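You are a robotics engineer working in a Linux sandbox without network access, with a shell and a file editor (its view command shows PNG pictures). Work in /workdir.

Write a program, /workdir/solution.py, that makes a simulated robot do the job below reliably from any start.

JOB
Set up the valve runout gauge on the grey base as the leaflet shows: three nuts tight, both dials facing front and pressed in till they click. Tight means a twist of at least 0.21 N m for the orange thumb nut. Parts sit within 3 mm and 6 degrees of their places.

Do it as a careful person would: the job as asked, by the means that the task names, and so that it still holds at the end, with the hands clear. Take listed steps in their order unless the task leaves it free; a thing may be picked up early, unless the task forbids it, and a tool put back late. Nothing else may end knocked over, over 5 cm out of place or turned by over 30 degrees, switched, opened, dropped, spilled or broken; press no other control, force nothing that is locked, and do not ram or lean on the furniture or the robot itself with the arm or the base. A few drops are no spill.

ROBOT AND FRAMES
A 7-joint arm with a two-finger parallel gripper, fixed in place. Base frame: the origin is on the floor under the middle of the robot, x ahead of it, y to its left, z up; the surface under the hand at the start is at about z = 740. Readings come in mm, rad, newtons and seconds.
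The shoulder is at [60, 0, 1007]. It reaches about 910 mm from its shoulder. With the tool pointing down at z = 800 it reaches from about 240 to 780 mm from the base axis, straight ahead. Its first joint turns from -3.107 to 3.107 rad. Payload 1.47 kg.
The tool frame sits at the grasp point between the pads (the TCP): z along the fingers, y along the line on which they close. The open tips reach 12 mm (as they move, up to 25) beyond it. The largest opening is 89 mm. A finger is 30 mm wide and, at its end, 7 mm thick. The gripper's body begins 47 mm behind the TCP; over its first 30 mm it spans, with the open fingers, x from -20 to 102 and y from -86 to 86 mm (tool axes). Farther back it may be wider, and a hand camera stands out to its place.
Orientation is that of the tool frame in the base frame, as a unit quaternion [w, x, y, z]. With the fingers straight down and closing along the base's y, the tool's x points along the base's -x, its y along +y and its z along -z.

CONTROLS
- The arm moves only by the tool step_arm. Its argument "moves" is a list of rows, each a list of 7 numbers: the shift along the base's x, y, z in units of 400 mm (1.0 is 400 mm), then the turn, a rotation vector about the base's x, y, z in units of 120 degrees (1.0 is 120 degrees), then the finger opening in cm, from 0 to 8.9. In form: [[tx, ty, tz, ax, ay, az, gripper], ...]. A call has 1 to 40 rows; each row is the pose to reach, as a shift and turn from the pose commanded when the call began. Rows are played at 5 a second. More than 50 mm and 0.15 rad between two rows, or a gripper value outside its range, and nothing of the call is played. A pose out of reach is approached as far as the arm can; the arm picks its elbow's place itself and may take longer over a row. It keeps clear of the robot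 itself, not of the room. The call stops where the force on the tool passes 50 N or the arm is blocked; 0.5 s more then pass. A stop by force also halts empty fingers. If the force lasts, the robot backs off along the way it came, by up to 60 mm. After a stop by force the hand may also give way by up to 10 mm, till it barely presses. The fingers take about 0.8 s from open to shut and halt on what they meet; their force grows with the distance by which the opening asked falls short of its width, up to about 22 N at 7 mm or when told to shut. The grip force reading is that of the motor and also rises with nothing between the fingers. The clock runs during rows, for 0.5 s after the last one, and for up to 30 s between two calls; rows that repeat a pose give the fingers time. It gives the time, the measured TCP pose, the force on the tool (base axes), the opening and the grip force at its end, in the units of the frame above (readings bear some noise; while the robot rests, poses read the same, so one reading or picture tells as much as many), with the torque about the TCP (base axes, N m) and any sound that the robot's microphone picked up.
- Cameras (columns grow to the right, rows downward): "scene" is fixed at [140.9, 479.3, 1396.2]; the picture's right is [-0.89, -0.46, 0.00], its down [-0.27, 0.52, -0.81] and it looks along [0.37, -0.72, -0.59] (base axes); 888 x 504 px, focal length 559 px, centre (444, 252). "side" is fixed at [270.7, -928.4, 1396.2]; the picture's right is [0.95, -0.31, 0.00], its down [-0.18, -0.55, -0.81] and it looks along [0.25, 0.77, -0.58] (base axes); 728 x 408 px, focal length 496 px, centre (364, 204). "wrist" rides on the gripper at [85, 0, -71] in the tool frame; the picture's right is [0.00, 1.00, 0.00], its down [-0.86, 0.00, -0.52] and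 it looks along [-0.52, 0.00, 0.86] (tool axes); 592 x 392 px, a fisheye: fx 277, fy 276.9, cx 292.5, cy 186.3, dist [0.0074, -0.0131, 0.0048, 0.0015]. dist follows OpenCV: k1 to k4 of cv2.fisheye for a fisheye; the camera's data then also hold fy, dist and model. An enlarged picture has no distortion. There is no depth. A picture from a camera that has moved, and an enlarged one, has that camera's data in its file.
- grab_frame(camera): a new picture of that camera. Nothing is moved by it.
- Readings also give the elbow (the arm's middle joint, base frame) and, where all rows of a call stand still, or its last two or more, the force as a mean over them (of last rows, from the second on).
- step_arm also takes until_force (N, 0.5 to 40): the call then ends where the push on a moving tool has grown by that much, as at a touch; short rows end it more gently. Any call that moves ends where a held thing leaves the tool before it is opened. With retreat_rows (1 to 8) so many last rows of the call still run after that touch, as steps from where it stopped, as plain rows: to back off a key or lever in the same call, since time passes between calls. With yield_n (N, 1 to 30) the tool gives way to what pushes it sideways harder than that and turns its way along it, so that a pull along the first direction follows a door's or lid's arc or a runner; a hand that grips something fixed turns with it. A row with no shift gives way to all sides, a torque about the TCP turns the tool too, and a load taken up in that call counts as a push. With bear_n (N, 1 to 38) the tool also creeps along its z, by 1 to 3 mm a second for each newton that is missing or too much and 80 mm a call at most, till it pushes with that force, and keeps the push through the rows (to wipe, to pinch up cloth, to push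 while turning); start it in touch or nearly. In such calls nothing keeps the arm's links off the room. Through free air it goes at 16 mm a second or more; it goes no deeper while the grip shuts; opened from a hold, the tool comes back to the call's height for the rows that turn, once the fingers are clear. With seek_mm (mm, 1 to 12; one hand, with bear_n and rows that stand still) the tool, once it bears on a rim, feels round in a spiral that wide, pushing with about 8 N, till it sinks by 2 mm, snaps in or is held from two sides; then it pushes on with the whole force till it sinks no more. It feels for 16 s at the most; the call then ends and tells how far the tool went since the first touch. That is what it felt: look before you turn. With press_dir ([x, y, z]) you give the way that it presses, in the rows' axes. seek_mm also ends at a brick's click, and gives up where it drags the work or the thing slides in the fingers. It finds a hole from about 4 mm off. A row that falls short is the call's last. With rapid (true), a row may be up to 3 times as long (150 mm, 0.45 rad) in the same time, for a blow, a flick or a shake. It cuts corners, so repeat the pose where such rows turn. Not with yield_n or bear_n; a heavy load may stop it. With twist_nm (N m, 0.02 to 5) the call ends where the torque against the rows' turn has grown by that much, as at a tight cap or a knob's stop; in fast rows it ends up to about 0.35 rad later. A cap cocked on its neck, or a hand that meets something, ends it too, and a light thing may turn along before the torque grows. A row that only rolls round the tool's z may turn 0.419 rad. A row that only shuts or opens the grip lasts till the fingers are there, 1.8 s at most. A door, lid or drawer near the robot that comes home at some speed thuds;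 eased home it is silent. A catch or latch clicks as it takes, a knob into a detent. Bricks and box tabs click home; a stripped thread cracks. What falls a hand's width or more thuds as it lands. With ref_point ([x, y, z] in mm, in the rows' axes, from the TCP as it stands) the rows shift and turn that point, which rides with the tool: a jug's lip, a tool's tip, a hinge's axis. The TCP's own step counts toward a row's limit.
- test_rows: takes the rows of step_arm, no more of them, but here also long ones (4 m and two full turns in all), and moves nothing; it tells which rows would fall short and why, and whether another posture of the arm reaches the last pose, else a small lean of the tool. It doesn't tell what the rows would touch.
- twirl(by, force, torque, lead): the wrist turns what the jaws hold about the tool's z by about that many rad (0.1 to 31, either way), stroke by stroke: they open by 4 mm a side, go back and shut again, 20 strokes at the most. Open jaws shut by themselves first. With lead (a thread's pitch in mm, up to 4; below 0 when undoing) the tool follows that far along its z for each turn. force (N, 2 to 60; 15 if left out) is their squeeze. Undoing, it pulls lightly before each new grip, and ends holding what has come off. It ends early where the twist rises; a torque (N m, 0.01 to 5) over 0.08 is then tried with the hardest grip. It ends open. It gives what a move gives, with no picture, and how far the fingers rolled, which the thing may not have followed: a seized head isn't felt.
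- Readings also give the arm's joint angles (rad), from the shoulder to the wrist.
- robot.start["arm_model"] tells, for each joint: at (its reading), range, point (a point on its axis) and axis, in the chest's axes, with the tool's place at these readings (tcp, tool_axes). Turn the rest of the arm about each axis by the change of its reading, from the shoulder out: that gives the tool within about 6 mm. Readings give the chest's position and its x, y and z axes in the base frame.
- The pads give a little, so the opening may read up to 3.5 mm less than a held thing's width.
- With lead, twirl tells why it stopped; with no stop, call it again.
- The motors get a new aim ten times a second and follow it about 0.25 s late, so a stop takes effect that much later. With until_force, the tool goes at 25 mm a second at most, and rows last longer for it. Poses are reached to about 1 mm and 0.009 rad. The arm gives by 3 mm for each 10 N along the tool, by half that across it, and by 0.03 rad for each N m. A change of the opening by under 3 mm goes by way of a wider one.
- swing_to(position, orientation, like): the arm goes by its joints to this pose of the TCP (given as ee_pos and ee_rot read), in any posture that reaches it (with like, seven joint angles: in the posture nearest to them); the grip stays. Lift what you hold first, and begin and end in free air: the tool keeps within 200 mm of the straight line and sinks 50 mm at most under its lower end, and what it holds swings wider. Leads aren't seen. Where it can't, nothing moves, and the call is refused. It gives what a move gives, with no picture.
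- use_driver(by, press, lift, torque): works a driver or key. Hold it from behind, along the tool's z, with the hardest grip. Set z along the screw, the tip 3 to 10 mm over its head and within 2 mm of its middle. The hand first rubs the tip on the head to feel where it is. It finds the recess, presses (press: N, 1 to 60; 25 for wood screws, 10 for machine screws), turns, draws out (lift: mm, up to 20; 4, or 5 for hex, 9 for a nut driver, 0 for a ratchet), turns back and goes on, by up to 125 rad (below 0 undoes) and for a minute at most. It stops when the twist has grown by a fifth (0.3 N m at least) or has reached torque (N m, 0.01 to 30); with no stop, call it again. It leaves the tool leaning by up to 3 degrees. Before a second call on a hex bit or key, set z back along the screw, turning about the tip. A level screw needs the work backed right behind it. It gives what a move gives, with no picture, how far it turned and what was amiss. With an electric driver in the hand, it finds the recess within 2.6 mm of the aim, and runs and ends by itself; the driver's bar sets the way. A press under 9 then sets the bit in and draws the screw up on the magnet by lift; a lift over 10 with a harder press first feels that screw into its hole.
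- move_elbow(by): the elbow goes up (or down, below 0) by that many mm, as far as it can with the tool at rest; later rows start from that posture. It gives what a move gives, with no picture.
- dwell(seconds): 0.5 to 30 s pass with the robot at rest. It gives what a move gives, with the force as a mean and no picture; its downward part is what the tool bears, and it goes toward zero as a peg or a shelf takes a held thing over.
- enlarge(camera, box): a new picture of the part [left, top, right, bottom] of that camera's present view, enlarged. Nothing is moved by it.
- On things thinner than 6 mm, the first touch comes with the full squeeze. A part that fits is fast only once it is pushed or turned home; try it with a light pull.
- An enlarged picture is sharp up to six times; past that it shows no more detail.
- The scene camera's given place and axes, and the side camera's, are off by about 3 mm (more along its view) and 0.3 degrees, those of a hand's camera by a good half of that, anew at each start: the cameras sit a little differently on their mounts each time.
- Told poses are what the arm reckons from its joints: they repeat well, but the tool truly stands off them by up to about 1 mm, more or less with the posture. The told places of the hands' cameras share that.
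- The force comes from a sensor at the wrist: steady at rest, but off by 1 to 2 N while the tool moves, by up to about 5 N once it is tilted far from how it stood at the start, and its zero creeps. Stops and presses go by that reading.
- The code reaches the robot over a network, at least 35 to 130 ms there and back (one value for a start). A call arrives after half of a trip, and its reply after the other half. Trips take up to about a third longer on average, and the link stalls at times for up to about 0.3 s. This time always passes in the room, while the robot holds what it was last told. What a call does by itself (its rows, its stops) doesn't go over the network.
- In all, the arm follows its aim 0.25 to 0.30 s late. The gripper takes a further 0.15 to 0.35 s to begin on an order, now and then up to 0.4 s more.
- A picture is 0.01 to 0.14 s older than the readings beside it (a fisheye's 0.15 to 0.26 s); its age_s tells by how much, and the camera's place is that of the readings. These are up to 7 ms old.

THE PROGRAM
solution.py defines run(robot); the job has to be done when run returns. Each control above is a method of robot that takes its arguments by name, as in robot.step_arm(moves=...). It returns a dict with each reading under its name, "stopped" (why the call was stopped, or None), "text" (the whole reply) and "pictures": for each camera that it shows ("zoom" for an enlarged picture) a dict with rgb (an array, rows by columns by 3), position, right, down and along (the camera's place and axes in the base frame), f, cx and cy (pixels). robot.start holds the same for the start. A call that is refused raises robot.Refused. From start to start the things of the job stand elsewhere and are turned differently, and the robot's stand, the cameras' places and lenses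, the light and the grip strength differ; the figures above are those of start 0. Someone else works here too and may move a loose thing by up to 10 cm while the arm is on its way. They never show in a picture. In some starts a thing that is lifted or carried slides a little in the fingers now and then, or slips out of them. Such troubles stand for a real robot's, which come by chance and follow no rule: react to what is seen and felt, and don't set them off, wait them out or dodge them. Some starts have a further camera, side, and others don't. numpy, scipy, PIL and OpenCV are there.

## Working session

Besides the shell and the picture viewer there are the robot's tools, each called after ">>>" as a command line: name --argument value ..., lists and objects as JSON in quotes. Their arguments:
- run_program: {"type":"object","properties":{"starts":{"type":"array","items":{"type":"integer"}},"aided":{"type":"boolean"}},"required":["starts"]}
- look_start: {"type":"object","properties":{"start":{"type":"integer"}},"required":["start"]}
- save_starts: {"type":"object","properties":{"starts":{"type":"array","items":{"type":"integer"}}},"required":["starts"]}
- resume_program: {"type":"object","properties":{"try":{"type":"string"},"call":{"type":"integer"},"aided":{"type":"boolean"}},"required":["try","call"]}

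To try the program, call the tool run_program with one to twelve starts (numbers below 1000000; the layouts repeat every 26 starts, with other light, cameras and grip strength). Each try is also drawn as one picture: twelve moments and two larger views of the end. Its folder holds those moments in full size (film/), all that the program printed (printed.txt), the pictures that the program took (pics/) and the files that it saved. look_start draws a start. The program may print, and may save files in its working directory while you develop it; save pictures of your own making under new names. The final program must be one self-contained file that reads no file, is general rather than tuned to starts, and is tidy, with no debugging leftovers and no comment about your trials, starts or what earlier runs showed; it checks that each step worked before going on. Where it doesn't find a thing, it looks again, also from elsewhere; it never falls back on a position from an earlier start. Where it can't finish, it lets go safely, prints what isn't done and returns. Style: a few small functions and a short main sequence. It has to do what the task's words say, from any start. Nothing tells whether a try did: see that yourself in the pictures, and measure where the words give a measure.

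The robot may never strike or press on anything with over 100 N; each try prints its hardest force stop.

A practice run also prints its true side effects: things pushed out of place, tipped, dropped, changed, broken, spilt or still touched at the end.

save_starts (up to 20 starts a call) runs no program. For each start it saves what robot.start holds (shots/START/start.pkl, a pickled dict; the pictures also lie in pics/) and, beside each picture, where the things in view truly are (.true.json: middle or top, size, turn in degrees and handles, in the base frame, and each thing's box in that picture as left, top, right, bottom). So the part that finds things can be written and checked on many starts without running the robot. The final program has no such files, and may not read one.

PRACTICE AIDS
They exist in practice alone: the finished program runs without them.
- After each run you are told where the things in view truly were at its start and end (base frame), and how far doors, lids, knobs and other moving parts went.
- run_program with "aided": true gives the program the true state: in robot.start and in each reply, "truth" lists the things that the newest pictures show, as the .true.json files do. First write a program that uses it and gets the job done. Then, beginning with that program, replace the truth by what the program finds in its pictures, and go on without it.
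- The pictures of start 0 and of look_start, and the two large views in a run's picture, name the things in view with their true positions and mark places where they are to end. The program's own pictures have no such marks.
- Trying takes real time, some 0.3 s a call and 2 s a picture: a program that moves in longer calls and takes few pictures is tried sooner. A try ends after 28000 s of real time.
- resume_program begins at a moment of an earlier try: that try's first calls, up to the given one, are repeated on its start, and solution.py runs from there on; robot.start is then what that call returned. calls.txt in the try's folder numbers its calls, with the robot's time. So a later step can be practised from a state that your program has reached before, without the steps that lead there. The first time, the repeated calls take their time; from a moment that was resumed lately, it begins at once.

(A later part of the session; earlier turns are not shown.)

>>> run_program --starts '[0,4,7,12]'

```text
start 0: the program ran to its end; ended at 2035 s after 580 calls; force stops 0; side effects: none; picture: runs/015_start0/film.png
truly, at the start (base frame, mm): blue vee block middle [526.0, -251.0, 755.0], turned 14.0 degrees; blue vee block middle [597.0, 39.0, 755.0], turned -56.0 degrees; red end stop middle [450.0, 134.0, 759.0], turned 141.0 degrees; master valve middle [735.0, -9.0, 765.0], turned -97.0 degrees; yellow roller arm middle [503.0, -162.0, 751.0], turned -33.0 degrees; tall black spacer middle [828.0, -417.0, 773.0], turned 65.0 degrees; green dial arm middle [403.0, -201.0, 747.0], turned -47.0 degrees; short brass spacer middle [578.0, -369.0, 766.0], turned 35.0 degrees; green dial arm middle [660.0, 3.0, 747.0], turned -173.0 degrees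; dial indicator middle [573.0, -311.0, 749.0], turned -142.0 degrees; dial indicator middle [419.0, -304.0, 749.0], turned -66.0 degrees; orange thumb nut middle [737.0, -376.0, 748.0], turned -145.0 degrees; orange thumb nut middle [619.0, -441.0, 748.0], turned 99.0 degrees; orange thumb nut middle [631.0, -538.0, 748.0], turned 80.0 degrees
truly, at the end (base frame, mm): blue vee block middle [678.0, -175.0, 771.0], turned 90.0 degrees; blue vee block middle [678.0, -256.0, 771.0], turned 90.0 degrees; red end stop middle [678.0, -291.0, 775.0], turned -90.0 degrees; master valve middle [678.0, -210.0, 782.0], turned -90.0 degrees; yellow roller arm middle [648.0, -199.0, 797.0], turned -90.0 degrees; tall black spacer middle [726.0, -149.0, 789.0], turned 95.0 degrees; green dial arm middle [712.0, -149.0, 829.0], turned -90.0 degrees; short brass spacer middle [726.0, -229.0, 782.0], turned -175.0 degrees; green dial arm middle [712.0, -230.0, 815.0], turned -90.0 degrees; dial indicator middle [498.0, -391.0, 795.0], turned -1.0 degrees; dial indicator middle [679.0, -230.0, 831.0], turned -88.0 degrees; orange thumb nut middle [726.0, -230.0, 830.0], turned 45.0 degrees; orange thumb nut middle [632.0, -199.0, 812.0], turned -94.0 degrees; orange thumb nut middle [726.0, -149.0, 844.0], turned -80.0 degrees; green stem seal middle [473.0, 185.0, 746.0], turned 90.0 degrees; spring retainer middle [528.0, 182.0, 745.0], turned 90.0 degrees
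Not fitted: dial (the fingers can't get at it).

start 4: the program ran to its end; ended at 1572 s after 741 calls; force stops 0; side effects: none; picture: runs/015_start4/film.png
truly, at the start (base frame, mm): blue vee block middle [506.0, 23.0, 755.0], turned -106.0 degrees; blue vee block middle [367.0, 34.0, 755.0], turned 72.0 degrees; red end stop middle [452.0, -55.0, 759.0], turned 93.0 degrees; master valve middle [851.0, 175.0, 751.0], turned 14.0 degrees; yellow roller arm middle [603.0, 119.0, 751.0], turned 10.0 degrees; tall black spacer middle [451.0, 18.0, 773.0], turned -60.0 degrees; green dial arm middle [524.0, -185.0, 747.0], turned -89.0 degrees; short brass spacer middle [611.0, 28.0, 766.0], turned -38.0 degrees; green dial arm middle [508.0, 169.0, 747.0], turned -51.0 degrees; dial indicator middle [539.0, -84.0, 749.0], turned 53.0 degrees; dial indicator middle [419.0, -143.0, 749.0], turned -146.0 degrees; orange thumb nut middle [722.0, -253.0, 748.0], turned -66.0 degrees; orange thumb nut middle [655.0, -321.0, 748.0], turned -24.0 degrees; orange thumb nut middle [728.0, -354.0, 748.0], turned 90.0 degrees; dial holder middle [498.0, -325.0, 763.0], turned -90.0 degrees
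truly, at the end (base frame, mm): blue vee block middle [678.0, -76.0, 771.0], turned -90.0 degrees; blue vee block middle [678.0, -156.0, 771.0], turned -90.0 degrees; red end stop middle [678.0, -191.0, 775.0], turned -90.0 degrees; master valve middle [689.0, -121.0, 787.0], turned -78.0 degrees; yellow roller arm middle [379.0, -320.0, 751.0], turned -90.0 degrees; tall black spacer middle [451.0, 18.0, 773.0], turned -60.0 degrees; green dial arm middle [524.0, -185.0, 747.0], turned -89.0 degrees; short brass spacer middle [611.0, 28.0, 766.0], turned -38.0 degrees; green dial arm middle [508.0, 169.0, 747.0], turned -51.0 degrees; dial indicator middle [539.0, -84.0, 749.0], turned 53.0 degrees; dial indicator middle [419.0, -143.0, 749.0], turned -146.0 degrees; orange thumb nut middle [722.0, -253.0, 748.0], turned -66.0 degrees; orange thumb nut middle [655.0, -321.0, 748.0], turned -24.0 degrees; orange thumb nut middle [728.0, -354.0, 748.0], turned 90.0 degrees; dial holder middle [498.0, -325.0, 763.0], turned -90.0 degrees; small ring gauge middle [473.0, -465.0, 748.0], turned 90.0 degrees
Not fitted: roller, nut, black, brass, arm, arm, nut, nut, dial, dial (it doesn't go in).

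start 7: the program ran to its end; ended at 2121 s after 572 calls; force stops 0; side effects: ring gauge large was pushed out of place; picture: runs/015_start7/film.png
truly, at the start (base frame, mm): blue vee block middle [689.0, 201.0, 755.0], turned -7.0 degrees; blue vee block middle [569.0, -169.0, 755.0], turned 31.0 degrees; red end stop middle [363.0, -132.0, 759.0], turned 5.0 degrees; master valve middle [721.0, 92.0, 765.0], turned -76.0 degrees; yellow roller arm middle [545.0, -60.0, 751.0], turned -33.0 degrees; tall black spacer middle [732.0, -310.0, 773.0], turned -6.0 degrees; green dial arm middle [629.0, 68.0, 747.0], turned -20.0 degrees; short brass spacer middle [608.0, -398.0, 766.0], turned -74.0 degrees; green dial arm middle [537.0, 140.0, 747.0], turned 157.0 degrees; dial indicator middle [432.0, -376.0, 749.0], turned -11.0 degrees; dial indicator middle [561.0, -222.0, 756.0], turned 18.0 degrees; orange thumb nut middle [649.0, -246.0, 748.0], turned 99.0 degrees; orange thumb nut middle [681.0, -330.0, 748.0], turned 123.0 degrees; orange thumb nut middle [656.0, -411.0, 748.0], turned 173.0 degrees; green stem seal middle [473.0, 285.0, 746.0], turned 90.0 degrees; spring retainer middle [528.0, 282.0, 745.0], turned 90.0 degrees
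truly, at the end (base frame, mm): blue vee block middle [678.0, -156.0, 771.0], turned -90.0 degrees; blue vee block middle [678.0, -76.0, 771.0], turned 90.0 degrees; red end stop middle [678.0, -190.0, 775.0], turned 90.0 degrees; master valve middle [679.0, -114.0, 782.0], turned -90.0 degrees; yellow roller arm middle [648.0, -98.0, 797.0], turned -90.0 degrees; tall black spacer middle [726.0, -48.0, 789.0], turned 24.0 degrees; green dial arm middle [711.0, -49.0, 829.0], turned -90.0 degrees; short brass spacer middle [726.0, -130.0, 782.0], turned 77.0 degrees; green dial arm middle [712.0, -130.0, 815.0], turned -90.0 degrees; dial indicator middle [679.0, -130.0, 831.0], turned -90.0 degrees; dial indicator middle [561.0, -223.0, 756.0], turned 16.0 degrees; orange thumb nut middle [632.0, -99.0, 812.0], turned -150.0 degrees; orange thumb nut middle [726.0, -130.0, 830.0], turned 104.0 degrees; orange thumb nut middle [726.0, -49.0, 844.0], turned -179.0 degrees; large ring gauge middle [481.0, 141.0, 748.0], turned -85.0 degrees; green stem seal middle [473.0, 285.0, 746.0], turned 90.0 degrees
Not fitted: dial (it isn't where it was seen).

start 12: the program ran to its end; ended at 2151 s after 612 calls; force stops 0; side effects: none; picture: runs/015_start12/film.png
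truly, at the start (base frame, mm): blue vee block middle [492.0, -71.0, 755.0], turned 26.0 degrees; blue vee block middle [840.0, 254.0, 755.0], turned -31.0 degrees; red end stop middle [465.0, 257.0, 759.0], turned -134.0 degrees; master valve middle [655.0, 224.0, 765.0], turned -114.0 degrees; yellow roller arm middle [527.0, 160.0, 751.0], turned 59.0 degrees; tall black spacer middle [619.0, -343.0, 773.0], turned 159.0 degrees; green dial arm middle [477.0, 32.0, 747.0], turned 160.0 degrees; short brass spacer middle [408.0, 4.0, 766.0], turned 130.0 degrees; green dial arm middle [549.0, 42.0, 747.0], turned 155.0 degrees; dial indicator middle [568.0, -99.0, 749.0], turned 145.0 degrees; dial indicator middle [592.0, -57.0, 761.0], turned -82.0 degrees; orange thumb nut middle [748.0, -162.0, 748.0], turned -130.0 degrees; orange thumb nut middle [644.0, -157.0, 748.0], turned 75.0 degrees; orange thumb nut middle [598.0, -274.0, 748.0], turned 32.0 degrees
truly, at the end (base frame, mm): blue vee block middle [678.0, -56.0, 771.0], turned 90.0 degrees; blue vee block middle [678.0, 25.0, 771.0], turned -90.0 degrees; red end stop middle [678.0, -91.0, 775.0], turned 90.0 degrees; master valve middle [678.0, -13.0, 782.0], turned -90.0 degrees; yellow roller arm middle [648.0, 1.0, 797.0], turned -90.0 degrees; tall black spacer middle [725.0, 51.0, 789.0], turned -140.0 degrees; green dial arm middle [712.0, -30.0, 815.0], turned -90.0 degrees; short brass spacer middle [726.0, -30.0, 782.0], turned -107.0 degrees; green dial arm middle [711.0, 51.0, 829.0], turned -90.0 degrees; dial indicator middle [679.0, -30.0, 831.0], turned -93.0 degrees; dial indicator middle [498.0, -192.0, 795.0], turned 0.0 degrees; orange thumb nut middle [726.0, 51.0, 844.0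], turned 90.0 degrees; orange thumb nut middle [632.0, 1.0, 812.0], turned -150.0 degrees; orange thumb nut middle [726.0, -30.0, 830.0], turned -149.0 degrees; green plug gauge middle [548.0, -428.0, 784.0], turned 90.0 degrees; black plug gauge middle [548.0, -472.0, 784.0], turned 90.0 degrees
Not fitted: dial (it isn't where it was seen).
```

```bash
cd /workdir; grep -v '^[0-9]*    \.' runs/015_start0/log.txt | grep -v ' look$' | grep -v ' found ' | cut -c1-170
```

```text
9 base <[ 676.9 -175.8  756. ] [ 0. -0. -0.]> mount <[ 0.4  0.6 -3. ] [-0.1 -0.1 -0.1]>
9 === install 0 stop real 34
29 leaflet <[ 795.7 -139.9  739.9] [-0.1  1.3  0.6]>
29 clutter 1363
29 plan stop 5.69 steps 1 tested 2 w 44 54.00 polar [   0.    0. -122.] [ 0. -0. 65.] grip [ 0.  0. 28.]
31 confirm stop 0.97 [0.58 0.13 -0.24 | -0.22 -0.24 -0.39]
33 gripped 44.00 44 [0.3 0.  0.1] [0.33 -0.39 -0.26 | -0.05 -0.09 0.26]
35 held 1.00 [-0.84 -0.15 0.79 | -0.22 0.41 -0.08]
38 held 0.95 [-0.84 0.33 0.08 | 0.46 0.21 0.17]
38 owner 0.96 [0.46 0.63 -0.16 | 0.01 0.00 0.00]
40 lowered [0.80 0.77 -1.13 | 0.08 -0.10 0.09] [-0.1  1.9  3.8]
43 inspect 0.98 [0.37 -0.16 0.01 | 0.21 -0.12 0.32]
43 === install 1 vee real 243
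43 plan vee 6.16 steps 1 tested 42 w 44 54.00 polar [   0.    0. -119.] [ 0. -0. 67.] grip [ 0. -5. 27.]
43 plan vee 6.58 steps 1 tested 176 w 44 54.00 polar [  0.  -0. 137.] [ 0. -0. 67.] grip [  0. -10.  27.]
46 confirm vee 0.99 [0.69 -0.11 -0.15 | -0.25 -0.29 0.38]
48 gripped 44.00 44 [-0.1 -0.2 -0.1] [-0.01 -0.04 -0.03 | 0.02 0.12 0.01]
50 held 0.89 [-0.95 -0.15 1.20 | -0.29 0.81 0.02]
53 held 0.83 [-0.49 0.14 -1.21 | 0.26 -2.65 -0.02]
53 owner 0.97 [0.49 0.51 -0.14 | -0.01 0.00 0.02]
55 lowered [0.45 1.12 0.05 | 0.06 0.04 -0.13] [0.7 1.4 1.5]
58 inspect 1.00 [-0.34 -0.21 0.24 | 0.53 -0.29 -0.30]
58 === install 2 vee real 296
58 plan vee 5.41 steps 1 tested 2 w 14 24.00 polar [ 0. -0. 48.] [  0.  -0. -16.] grip [-0.  0. 31.]
60 confirm vee 1.00 [-0.58 0.52 -0.14 | 0.01 -0.08 -0.68]
62 gripped 14.10 14 [-0.1  0.   0.1] [0.65 -0.39 -0.08 | -0.19 0.10 0.30]
64 held 0.98 [-0.43 0.15 0.34 | 0.22 0.80 0.09]
67 held 0.73 [3.08 -0.13 -7.26 | -0.19 -3.30 -0.16]
67 owner 0.97 [-0.05 0.14 -0.13 | -0.01 0.01 -0.04]
67 MISHAP it has slid too far in the fingers
89 clutter 1357
89 plan vee 5.42 steps 1 tested 2 w 14 24.00 polar [-0.  3.  0.] [  0.  -0. -16.] grip [-0.  0. 31.]
91 confirm vee 0.85 [0.52 0.41 -0.13 | 0.01 -0.28 0.05]
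93 gripped 14.10 14 [ 0.  -0.3  0. ] [0.13 0.11 -0.82 | -0.05 0.12 -0.10]
95 held 1.00 [-0.16 -0.01 0.82 | -0.00 2.46 -0.02]
98 held 0.98 [-0.35 -0.03 0.18 | -0.03 0.48 -0.04]
98 owner 0.96 [-0.08 0.07 -0.08 | -0.01 0.00 -0.05]
100 lowered [-0.08 -0.03 0.04 | 0.01 0.04 -0.15] [-0.5  0.   1.1]
103 inspect 0.98 [0.61 0.08 0.01 | -0.10 0.21 -0.27]
103 === install 3 valve real 478
103 plan valve 5.79 steps 1 tested 74 w 7 17.00 polar [ 0. -0. 97.] [ 0. -0. 72.] grip [ 0.  9. 17.]
106 confirm valve 0.82 [0.22 0.83 0.05 | 0.38 -0.04 0.62]
108 gripped 6.40 7 [0.  0.  0.1] [0.63 0.93 -0.66 | 0.08 0.01 -0.24]
110 held 0.99 [-0.02 -0.02 9.13 | 0.02 -13.03 -0.21]
113 held 0.85 [3.20 -0.04 7.02 | 0.06 -1.12 -0.24]
113 owner 0.96 [0.37 0.29 -0.35 | 0.01 -0.02 -0.03]
113 MISHAP it has slid too far in the fingers
113 plan valve 4.16 steps 1 tested 2 w 7.00 17.00 polar [-13.  -4.  73.] [-8.  0. 93.] grip [ 1. 21. 28.]
136 clutter 1348
136 plan valve 6.66 steps 1 tested 8 w 7 17.00 polar [-8.  0. 92.] [-14.  -5.  72.] grip [ 0. 14. 19.]
138 confirm valve 0.82 [0.84 -2.38 0.11 | 0.16 0.00 0.04]
140 gripped 6.80 7 [ 0.4  0.  -0.2] [0.40 0.03 0.25 | -0.28 -0.05 0.06]
142 held 0.81 [-6.67 -0.10 0.11 | 0.11 0.21 -0.43]
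145 held 0.79 [-7.82 -0.11 -7.28 | 0.08 0.58 -0.32]
145 owner 0.96 [0.43 0.53 -0.50 | 0.01 -0.03 -0.04]
147 lowered [-0.04 1.99 12.96 | 0.11 -0.10 0.19] [-0.8  1.8 -3.1]
148 lowered [0.32 -0.57 11.96 | 0.27 0.36 -0.03] [-1.   2.6 -3. ]
149 lowered [0.25 -0.19 11.26 | -0.21 -0.14 -0.13] [ 0.4  1.6 -2.4]
150 lowered [-0.16 -0.24 11.16 | -0.30 0.11 -0.08] [-1.7  2.  -1.8]
151 sought [-2.24 2.49 10.96 | 0.10 -1.73 1.54] [0.7 0.7 0.7]
152 lowered [0.60 0.20 10.16 | 0.02 0.11 -0.08] [ 0.8  0.  -0.3]
153 lowered [0.08 0.20 9.86 | -0.21 -0.16 -0.29] [ 1.6  0.2 -0.3]
157 held 0.87 [-5.03 0.05 7.67 | -0.02 -1.25 0.08]
157 owner 0.96 [0.51 0.63 -0.38 | 0.01 -0.01 -0.02]
159 lowered [1.04 3.41 2.66 | 0.13 0.04 0.58] [-0.1  0.1  0.7]
160 lowered [0.01 0.39 2.06 | -0.03 -0.05 -0.06] [0.9 0.3 1. ]
163 inspect 0.77 [-0.02 0.67 6.71 | 1.59 0.01 0.00]
163 plan valve 5.18 steps 1 tested 24 w 7 17.00 polar [ 2.  1. 72.] [ 0. -0. 72.] grip [ 0.  9. 14.]
165 confirm valve 0.72 [-0.15 -13.19 -0.17 | -0.37 0.00 0.07]
165 plan valve 5.40 steps 1 tested 88 w 7 17.00 polar [-13.  -4.  71.] [-14.  -5.  72.] grip [  0.  13. -16.]
167 confirm valve 0.76 [0.23 -1.92 0.12 | 0.12 0.00 -0.05]
169 gripped 6.80 7 [ 0.7  0.1 -0.1] [0.27 0.26 -0.50 | -0.30 0.01 0.17]
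171 held 0.75 [-8.00 -0.06 9.34 | 0.13 -13.83 -0.32]
174 held 0.90 [-1.15 -0.06 7.00 | 0.20 0.65 -0.37]
174 owner 0.96 [0.35 0.74 -0.46 | -0.01 -0.02 0.03]
176 lowered [0.11 0.62 -1.89 | -0.08 0.21 -0.18] [-0.6  0.3  3.3]
179 inspect 0.78 [-0.15 1.91 3.16 | 0.77 0.02 0.04]
179 plan valve 5.63 steps 1 tested 88 w 7 17.00 polar [   1.    0. -108.] [   0.   -0. -108.] grip [ 0.  9. 14.]
181 confirm valve 0.84 [0.21 5.82 -0.08 | -1.19 0.01 -0.15]
181 plan valve 7.24 steps 1 tested 420 w 7 17.00 polar [  -0.   -0. -108.] [   0.   -0. -109.] grip [ -0.   4. -14.]
185 confirm valve 0.89 [-0.14 0.23 -0.21 | -0.51 -0.01 0.02]
187 gripped 6.80 7 [ 0.6  0.1 -0.1] [0.45 0.17 -0.24 | -0.21 -0.01 -0.20]
189 held 0.64 [-1.24 -0.07 6.15 | -0.01 2.03 -0.04]
191 held 0.61 [-1.54 -0.02 6.60 | 0.00 3.12 0.03]
191 owner 0.95 [0.67 -0.12 -0.31 | -0.00 -0.01 0.08]
193 lowered [0.76 0.18 -3.35 | 0.09 0.39 -0.18] [0.1 0.  0. ]
196 inspect 0.81 [-0.63 0.79 -1.25 | 0.66 -0.09 -0.03]
196 === install 4 roller real 771
196 plan roller 5.78 steps 1 tested 2 w 20 30.00 polar [ -0.   0. -79.] [  0.  -0. -19.] grip [-3.  0. 29.]
198 confirm roller 0.99 [-0.13 -0.14 -0.03 | 0.21 -0.30 0.20]
200 gripped 20.00 20 [0.1 0.3 0.1] [-0.44 -0.78 0.26 | -0.05 -0.20 -0.13]
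202 held 0.89 [0.30 -0.31 0.19 | -0.35 0.55 -0.08]
205 held 0.90 [-0.18 0.10 -0.33 | 0.12 0.37 0.24]
205 owner 0.98 [0.17 0.04 -0.11 | 0.00 0.00 -0.05]
207 lowered [0.32 -0.03 0.66 | -0.27 -0.39 -0.11] [-0.4  0.2  1. ]
210 inspect 0.98 [0.22 -0.48 0.88 | 0.14 -0.30 -0.21]
210 === install 5 nut real 807
210 plan nut 16.86 steps 2 tested 9 w 28 38.00 polar [ -9. -29.  17.] [ 26. -15. -60.] grip [-3.  0. 33.]
210 plan nut 7.79 steps 1 tested 7 w 28 38.00 polar [  0.  -0. 111.] [  0.  -0. -19.] grip [-0.  0. 28.]
210 plan nut 16.13 steps 2 tested 9 w 28 38.00 polar [ -0. -15.   1.] [-13.   8. 120.] grip [ 1.  0. 31.]
212 confirm nut 0.99 [0.09 0.02 -0.19 | 0.09 -0.15 -0.07]
214 gripped 27.90 28 [ 0.2  0.1 -0.3] [0.37 0.20 0.27 | -0.04 -0.06 -0.05]
216 held 0.93 [-1.88 0.15 1.39 | 0.14 1.27 -0.00]
219 held 0.94 [-1.77 -0.07 0.31 | -0.08 0.25 0.00]
219 owner 1.00 [-0.04 -0.01 -0.09 | -0.00 0.00 -0.00]
221 lowered [-0.45 -0.14 -0.13 | 0.22 -0.18 -0.27] [-1.1  0.1 -0.1]
233 inspect 0.98 [0.45 0.29 0.30 | -0.06 -0.54 0.02]
233 === install 6 black real 1042
233 plan black 11.30 steps 1 tested 43 w 20 30.00 polar [ -2. -45.   2.] [ 10. -44. -13.] grip [-13.  -0.  50.]
235 confirm black 0.99 [-0.12 0.35 -0.17 | 0.01 -0.06 0.03]
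237 gripped 20.00 20 [-0.1  0.  -0.3] [-0.13 -0.03 -0.59 | 0.07 0.00 0.27]
239 held 1.00 [-1.18 0.04 0.56 | 0.13 -0.19 0.13]
242 held 1.00 [-0.59 -0.06 0.38 | -0.19 -0.37 -0.19]
242 owner 0.96 [-0.34 0.41 -0.24 | -0.00 0.01 0.08]
244 lowered [0.30 -0.29 -1.57 | 0.02 -0.27 -0.04] [0.3 0.7 3.4]
247 inspect 1.00 [0.40 -0.19 -0.86 | -0.00 0.85 0.03]
247 === install 7 brass real 1082
247 plan brass 7.50 steps 1 tested 980 w 20 30.00 polar [-30.  -2.  86.] [ 23. -19. -50.] grip [-11.  -0.  42.]
250 confirm brass 1.00 [-0.17 0.36 -0.23 | -0.00 -0.02 -0.00]
252 gripped 20.00 20 [0.3 0.  0. ] [0.62 -0.21 -0.46 | -0.39 0.03 0.02]
254 held 0.99 [-1.20 0.00 1.58 | 0.02 0.41 0.01]
257 held 0.62 [3.37 -0.07 -6.39 | -0.14 -0.72 -0.08]
257 owner 0.96 [-0.48 0.08 -0.43 | 0.00 0.03 -0.18]
259 lowered [1.12 -0.30 5.23 | 0.08 -0.26 0.03] [ 0.3 -0.2  1.6]
260 lowered [-0.14 0.13 5.23 | -0.13 -0.32 -0.03] [ 1.  -0.3  1.4]
263 inspect 1.00 [0.02 0.05 0.48 | -0.37 0.30 -0.00]
263 === install 8 arm real 1131
263 plan arm 6.01 steps 1 tested 2 w 22 32.00 polar [ 0.  0. 83.] [  0.  -0. -19.] grip [-15.   0.  30.]
263 plan arm 6.13 steps 1 tested 2 w 22 32.00 polar [ -0.  -0. -74.] [  0.  -0. -19.] grip [-15.   0.  30.]
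266 confirm arm 0.99 [0.01 0.62 -0.03 | 0.03 -0.01 0.04]
268 gripped 22.00 22 [0.1 0.2 0. ] [0.54 -0.04 0.30 | 0.03 -0.35 0.02]
270 held 0.99 [-0.62 0.24 0.93 | 0.20 -0.32 -0.03]
273 held 0.83 [-0.17 -0.57 -0.77 | -0.48 0.35 0.05]
273 owner 0.98 [0.20 -0.07 -0.75 | 0.01 0.03 -0.01]
275 lowered [0.10 -0.74 0.48 | -0.17 -0.25 0.34] [-1.7  0.7  4.5]
278 inspect 0.99 [-0.24 -0.04 0.18 | -0.13 -3.65 0.26]
278 === install 9 arm real 1177
278 plan arm 5.71 steps 1 tested 2 w 22 32.00 polar [ -0.  -0. -74.] [  0.  -0. -13.] grip [-15.   0.  30.]
280 confirm arm 1.00 [-0.32 -0.06 -0.02 | -0.11 0.11 0.07]
282 gripped 22.00 22 [ 0.2  0.3 -0.3] [0.13 -0.03 -0.26 | 0.23 -0.06 -0.25]
284 held 0.97 [-0.37 -0.38 0.67 | -0.32 -0.32 0.08]
287 held 0.97 [-0.32 0.19 -0.19 | 0.16 0.06 0.07]
287 owner 0.96 [0.00 0.14 -0.39 | -0.01 0.03 0.01]
289 lowered [0.03 -0.62 0.42 | 0.18 -0.11 0.25] [-2.6  0.4  4.8]
292 inspect 1.00 [-0.11 -0.48 0.10 | -0.05 -3.72 0.22]
292 === install 10 nut real 1215
292 plan nut 17.74 steps 2 tested 9 w 28 38.00 polar [ -9. -29.  17.] [ 26. -15. -60.] grip [-3.  0. 33.]
292 plan nut 17.01 steps 2 tested 9 w 28 38.00 polar [ -0. -15.   1.] [-13.   8. 120.] grip [ 1.  0. 31.]
294 confirm nut 0.97 [-0.04 0.33 -0.05 | 0.03 -0.03 -0.04]
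296 gripped 27.90 28 [ 0.4 -0.2  0. ] [0.79 -0.33 0.34 | 0.11 0.14 -0.02]
298 held 0.99 [-0.70 0.04 1.35 | 0.02 0.03 0.00]
301 held 0.97 [1.38 0.15 -0.22 | 0.11 0.63 0.03]
303 lowered [-0.41 0.41 -0.66 | -0.06 0.07 0.01] [0.  0.1 0.7]
306 inspect 0.98 [-1.07 -0.08 -0.11 | 0.47 -0.77 -0.02]
306 plan nut 17.74 steps 2 tested 9 w 28 38.00 polar [ -9. -29.  17.] [ 30.  -5. -81.] grip [-3.  0. 33.]
306 plan nut 8.05 steps 1 tested 2 w 28 38.00 polar [  0.  -1. -90.] [  0.  -0. 131.] grip [-0.  0. 31.]
308 confirm nut 0.99 [-0.03 -0.60 -0.09 | -0.02 0.02 -0.02]
310 gripped 27.50 28 [ 0.3  0.2 -0.4] [0.50 0.62 0.33 | 0.27 0.01 0.45]
312 held 1.00 [-0.80 -0.09 1.23 | -0.06 0.97 0.00]
315 held 0.73 [0.86 0.16 -0.18 | 0.10 0.44 -0.00]
315 owner 0.95 [0.59 0.29 -0.20 | 0.01 0.01 -0.03]
317 lowered [0.73 -0.40 -0.06 | 0.18 -0.13 -0.14] [ 0.6 -0.1  0.1]
329 inspect 0.98 [-0.13 0.05 -0.32 | 0.10 -0.49 0.07]
329 === install 11 nut real 1555
329 plan nut 17.10 steps 2 tested 9 w 28 38.00 polar [ -9. -29.  17.] [ 26. -15. -60.] grip [-3.  0. 33.]
331 confirm nut 1.00 [0.14 0.13 -0.05 | -0.01 0.00 -0.00]
333 gripped 27.50 28 [ 0.3  0.1 -0.4] [-0.23 0.03 0.68 | 0.19 -0.03 0.34]
335 held 0.87 [-0.87 0.19 0.57 | 0.13 0.01 0.07]
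338 held 0.95 [0.10 -0.16 0.51 | -0.14 0.81 -0.08]
340 lowered [0.28 -0.19 -1.05 | 0.15 -0.03 -0.01] [-0.4 -0.2  0.6]
343 inspect 1.00 [-0.16 0.33 0.39 | -0.29 -0.09 0.00]
343 plan nut 7.05 steps 1 tested 7 w 28 38.00 polar [-0. -0. 60.] [  0.  -0. -13.] grip [-0.  0. 28.]
346 confirm nut 1.00 [0.06 0.51 -0.16 | 0.10 -0.01 -0.02]
348 gripped 27.50 28 [ 0.6  0.2 -0.3] [-0.06 0.76 0.60 | -0.07 -0.14 0.02]
350 held 0.95 [-1.19 0.14 1.60 | 0.10 0.61 -0.00]
353 held 0.91 [-0.02 -0.15 -0.47 | -0.14 0.94 0.00]
353 owner 0.93 [-0.19 -0.02 -0.06 | -0.00 0.01 -0.01]
355 lowered [-0.45 0.16 0.71 | -0.25 0.07 -0.33] [ 0.   0.  -0.2]
367 inspect 0.99 [0.34 -0.01 0.34 | -0.05 0.13 -0.01]
367 === install 12 dial real 1887
367 plan dial 10.92 steps 1 tested 2 w 42 52.00 polar [-27.  14. 117.] [ 22. -56. 159.] grip [-23.   0.   1.]
367 plan dial 21.61 steps 2 tested 31 w 42 52.00 polar [-11. -28.  21.] [ -46.  -38. -130.] grip [24.  0.  4.]
369 confirm dial 0.98 [0.41 -1.10 0.12 | 0.06 -0.06 -1.14]
371 gripped 41.60 42 [ 0.5  0.2 -0.2] [0.08 0.44 0.45 | -0.38 -0.16 0.12]
373 held 0.93 [-0.43 0.11 0.14 | 1.14 -0.07 1.46]
376 held 0.94 [-1.40 -0.00 0.37 | 0.22 0.14 -0.24]
376 owner 0.97 [0.42 -0.20 -0.23 | 0.00 -0.00 -0.04]
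378 lowered [2.21 -0.14 -0.01 | -0.01 -0.20 0.22] [ 3.7 -0.6  1.4]
381 inspect 0.98 [0.21 0.02 0.11 | 0.16 -0.15 0.30]
381 === install 13 dial real 1944
381 plan dial 21.61 steps 2 tested 31 w 42 52.00 polar [-11. -28.  21.] [ -46.  -38. -130.] grip [24.  0.  4.]
383 confirm dial 0.96 [-0.20 0.04 -0.43 | -0.20 -0.07 0.17]
385 gripped 38.70 42 [ 0.4 -0.3 -0.6] [0.83 -0.51 0.05 | 0.21 0.01 -0.16]
387 held 0.98 [-1.28 0.15 1.01 | 0.33 0.37 0.44]
390 held 0.85 [1.15 -0.17 -0.63 | -0.42 -0.94 -2.39]
390 owner 0.94 [-0.23 -0.43 0.21 | -0.02 -0.00 0.15]
392 lowered [-0.02 -0.77 0.45 | -0.14 -0.23 0.04] [-0.4 -0.1  5.9]
395 inspect 0.95 [-0.03 0.48 0.64 | 0.53 0.04 -0.43]
395 plan dial 5.10 steps 1 tested 2 w 17 27.00 polar [  0.   0. -41.] [ 0. -0. 76.] grip [ 0.  0. 14.]
399 confirm dial 0.10 [0.55 -0.94 -0.02 | 0.30 0.27 -1.08]
399 MISHAP it isn't where it was seen
417 clutter 1325
417 plan dial 21.89 steps 2 tested 153 w 42 52.00 polar [ -7. -26.   2.] [-13.   8. 121.] grip [-24.   0.   1.]
419 confirm dial 0.63 [0.63 -3.59 -0.28 | 0.19 -0.02 -1.19]
419 MISHAP it isn't where it was seen
439 clutter 1302
439 MISHAP the fingers can't get at it
456 clutter 1291
456 MISHAP the fingers can't get at it
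473 clutter 1294
473 plan dial 14.21 steps 1 tested 4 w 42 66.98 polar [  4. -30.  -8.] [ 26. -14. -62.] grip [22.  0.  2.]
475 confirm dial 0.73 [-0.16 -0.36 0.17 | 0.41 -0.12 0.53]
475 MISHAP it isn't where it was seen
492 clutter 1298
492 MISHAP the fingers can't get at it
508 clutter 1313
508 MISHAP the fingers can't get at it
525 clutter 1267
525 MISHAP the fingers can't get at it
543 clutter 1307
543 MISHAP the fingers can't get at it
560 clutter 1311
560 MISHAP the fingers can't get at it
579 clutter 1318
579 MISHAP the fingers can't get at it
580 end real 3219
```

```bash
cd /workdir; grep -v '^[0-9]*    \.' runs/015_start4/log.txt | grep -v ' look$' | grep -v ' found ' | grep -v -E ' (plan|clutter|owner) ' | cut -c1-120 | head -90
```

```text
9 base <[678.4 -76.1 756. ] [ 0.  -0.   0.1]> mount <[ 0.2 -0.2 -2.2] [-0.1  0.   0. ]>
9 === install 0 stop real 31
28 leaflet <[ 779.7 -147.5  740.1] [-0.  -0.6 -1.2]>
30 confirm stop 0.98 [-0.29 -0.76 -0.33 | -0.30 -0.02 0.42]
32 gripped 43.90 44 [-0.1  0.   0.1] [-0.13 -0.30 0.17 | -0.05 -0.23 0.19]
34 held 0.98 [-0.54 0.22 0.68 | 0.33 0.35 0.10]
37 held 0.95 [-0.27 -0.29 0.31 | -0.41 0.17 -0.17]
39 lowered [-0.03 0.78 8.24 | 0.06 0.02 -0.08] [-0.6  0.2  0.1]
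40 lowered [0.19 -0.23 -0.76 | 0.06 0.02 -0.08] [-3.3  2.7  3.8]
43 inspect 0.98 [0.37 -0.22 0.17 | 0.40 -0.07 0.03]
43 === install 1 vee real 233
46 confirm vee 0.98 [0.03 -0.29 -0.32 | -0.38 0.21 -0.24]
48 gripped 43.90 44 [-0.1 -0.1  0. ] [1.19 -0.10 -0.05 | -0.07 0.09 0.07]
50 held 0.67 [-1.53 0.05 1.12 | 0.12 0.34 -0.07]
53 held 0.96 [-0.26 0.15 0.26 | 0.15 -0.52 -0.00]
55 lowered [0.22 0.81 -0.47 | 0.28 -0.13 -0.28] [-1.   0.8  1.2]
58 inspect 0.99 [-0.00 0.09 -0.41 | 0.44 0.09 0.03]
58 === install 2 vee real 285
61 confirm vee 1.00 [-0.34 0.02 -0.16 | 0.05 0.09 0.38]
63 gripped 14.00 14 [ 0.1 -0.2  0.4] [0.02 0.05 0.18 | 0.08 -0.10 0.42]
65 held 0.97 [-0.67 -0.07 0.59 | -0.07 0.84 -0.10]
68 held 0.95 [-0.01 -0.12 -0.02 | -0.14 -0.45 -0.16]
70 lowered [-0.18 0.23 -0.49 | 0.02 0.14 0.07] [-0.5 -0.1  1. ]
73 inspect 0.99 [-0.22 0.12 -0.49 | -0.06 0.01 0.36]
73 === install 3 valve real 330
76 confirm valve 0.72 [2.89 0.25 0.09 | -0.00 0.05 1.09]
78 gripped 6.80 7 [ 0.2 -0.6  0.1] [0.69 -0.00 -0.15 | 0.11 0.07 0.12]
80 held 0.84 [-9.21 0.03 8.84 | -0.02 -13.86 0.02]
83 held 0.98 [-2.05 0.02 -0.18 | -0.04 -2.29 0.04]
85 lowered [-0.07 0.13 4.81 | 0.13 -0.11 -0.05] [0.4 0.3 0.9]
86 lowered [-0.06 -0.15 4.51 | 0.03 -0.14 -0.08] [0.  0.2 0.9]
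90 held 0.98 [0.01 0.02 -0.07 | -0.03 -0.11 0.03]
92 lowered [-0.05 -0.76 4.40 | -0.07 0.09 -0.15] [0.1 0.3 0.5]
96 held 0.98 [-0.10 0.02 -0.01 | 0.00 -0.30 0.00]
98 lowered [-0.08 -0.05 4.75 | 0.09 -0.36 -0.09] [ 0.  -0.1  1.1]
99 MISHAP it doesn't go in
125 confirm valve 0.61 [0.69 0.53 -0.19 | -0.24 0.00 0.61]
127 gripped 6.80 7 [ 0.1 -0.2  0.1] [0.35 0.25 -0.30 | -0.22 -0.33 -0.03]
129 held 0.71 [0.28 -0.02 -6.72 | 0.02 -0.18 -0.07]
132 held 0.66 [1.12 -0.26 -0.43 | 0.13 1.01 -0.54]
134 lowered [-0.42 0.64 8.07 | -0.32 0.09 0.36] [-0.5  0.4  1.4]
135 lowered [0.48 -0.56 8.57 | 0.25 -0.23 -0.17] [-0.3  0.3  1.4]
136 sought [-2.82 2.94 8.97 | 0.73 -1.74 2.06] [ 0.2 -0.5  1. ]
137 lowered [1.00 0.50 8.07 | -0.31 -0.08 0.30] [ 1.1  0.9 -0.2]
138 lowered [0.34 -0.64 8.37 | -0.07 -0.21 -0.01] [0.5 1.  0.1]
142 held 0.82 [-7.36 -0.28 9.31 | 0.17 -13.92 -0.48]
142 MISHAP it has slid too far in the fingers
170 confirm valve 0.73 [0.52 1.83 -0.02 | 0.06 -0.11 0.35]
172 gripped 6.80 7 [0.  0.2 0.3] [0.25 -0.19 0.11 | 0.09 -0.04 -0.12]
174 held 0.90 [-6.91 0.14 9.26 | -0.11 -13.31 0.31]
177 held 0.81 [-8.48 -0.24 -7.11 | 0.27 -0.05 -0.52]
179 lowered [0.14 0.98 0.77 | 0.36 -0.09 -0.05] [-1.6  1.   1.4]
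182 inspect 0.75 [0.12 0.22 0.78 | 0.10 -0.02 -0.47]
182 === install 4 roller real 767
184 confirm roller 1.00 [0.18 -0.76 0.09 | 0.23 -0.05 -0.58]
186 gripped 20.20 20 [-0.3  0.1  0.2] [-0.08 -0.39 -0.32 | 0.08 -0.05 0.22]
188 held 0.95 [0.17 0.07 0.18 | 0.09 0.43 -0.12]
191 held 0.87 [1.53 -0.13 -0.92 | -0.15 0.88 -0.25]
193 lowered [0.23 0.00 5.58 | 0.23 -0.20 -0.08] [1.9 0.5 0.9]
194 lowered [0.01 -0.38 5.58 | -0.22 -0.20 0.03] [-0.4  0.4  2.1]
198 held 0.90 [-0.16 -0.08 -0.03 | -0.12 0.23 -0.08]
200 lowered [0.79 0.33 5.77 | -0.23 -0.44 -0.23] [-0.6  0.6  1.7]
201 lowered [0.19 -0.69 5.87 | 0.11 -0.21 -0.23] [-0.4  0.3  2.9]
205 held 0.89 [-0.15 0.00 -0.19 | 0.01 0.22 0.04]
207 lowered [0.51 0.49 5.99 | -0.10 -0.54 0.42] [-0.9  0.   1.1]
208 lowered [0.44 -0.20 6.39 | -0.23 0.15 -0.27] [-0.7  0.7  2. ]
209 MISHAP it doesn't go in
235 confirm roller 1.00 [-0.24 -0.20 -0.01 | 0.04 -0.36 0.09]
237 gripped 20.20 20 [-0.3  0.2  0.2] [0.40 -0.05 -0.32 | 0.18 -0.31 -0.25]
239 held 0.91 [0.36 -0.03 -0.03 | -0.05 0.81 0.01]
242 held 0.89 [-0.00 0.09 -0.55 | 0.15 0.26 0.14]
244 lowered [0.74 0.32 5.69 | 0.15 -0.19 0.21] [-0.4  0.3  1.5]
245 lowered [0.06 0.16 5.49 | -0.54 -0.19 -0.25] [-0.6  0.4  1.7]
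249 held 0.87 [0.35 -0.16 0.05 | -0.26 0.35 -0.26]
251 lowered [0.75 0.30 6.13 | 0.00 -0.31 0.13] [-0.2 -0.4  1.1]
252 lowered [0.23 -0.04 6.53 | 0.12 0.26 0.13] [-0.4 -0.1  2.1]
256 held 0.89 [-0.31 0.03 0.31 | 0.05 -0.52 0.10]
258 lowered [0.34 0.13 5.39 | 0.17 -0.13 0.03] [-0.6 -0.1  1.3]
259 lowered [0.09 0.02 5.29 | 0.17 -0.13 0.03] [-1.   0.1  1.7]
260 MISHAP it doesn't go in
283 confirm roller 1.00 [-0.33 -0.14 -0.04 | -0.03 -0.43 0.03]
285 gripped 20.20 20 [-0.6  0.5  0.5] [0.45 -0.50 -0.31 | -0.21 0.08 -0.25]
287 held 0.90 [0.01 0.12 -0.18 | 0.13 0.55 0.16]
290 held 0.89 [0.50 0.06 -0.12 | 0.07 0.43 0.03]
292 lowered [0.64 0.33 5.85 | -0.28 -0.03 -0.07] [-0.9  0.1  1.3]
293 lowered [0.03 -0.02 5.65 | 0.07 -0.26 0.05] [-0.7  0.3  1.1]
297 held 0.90 [-0.03 0.00 -0.12 | 0.05 0.05 -0.11]
299 lowered [0.89 -0.19 5.92 | 0.01 -0.31 0.16] [0.2 0.1 1. ]
300 lowered [-0.03 0.19 6.12 | -0.11 0.04 0.04] [-0.6  0.2  1.9]
304 held 0.90 [0.24 0.04 -0.29 | 0.09 0.09 -0.02]
```

```bash
cd /workdir/dev; S=500 python3 shown.py 015_start0 64 67 254 257 110 113 142 145 174
```

```text
(no output)
```

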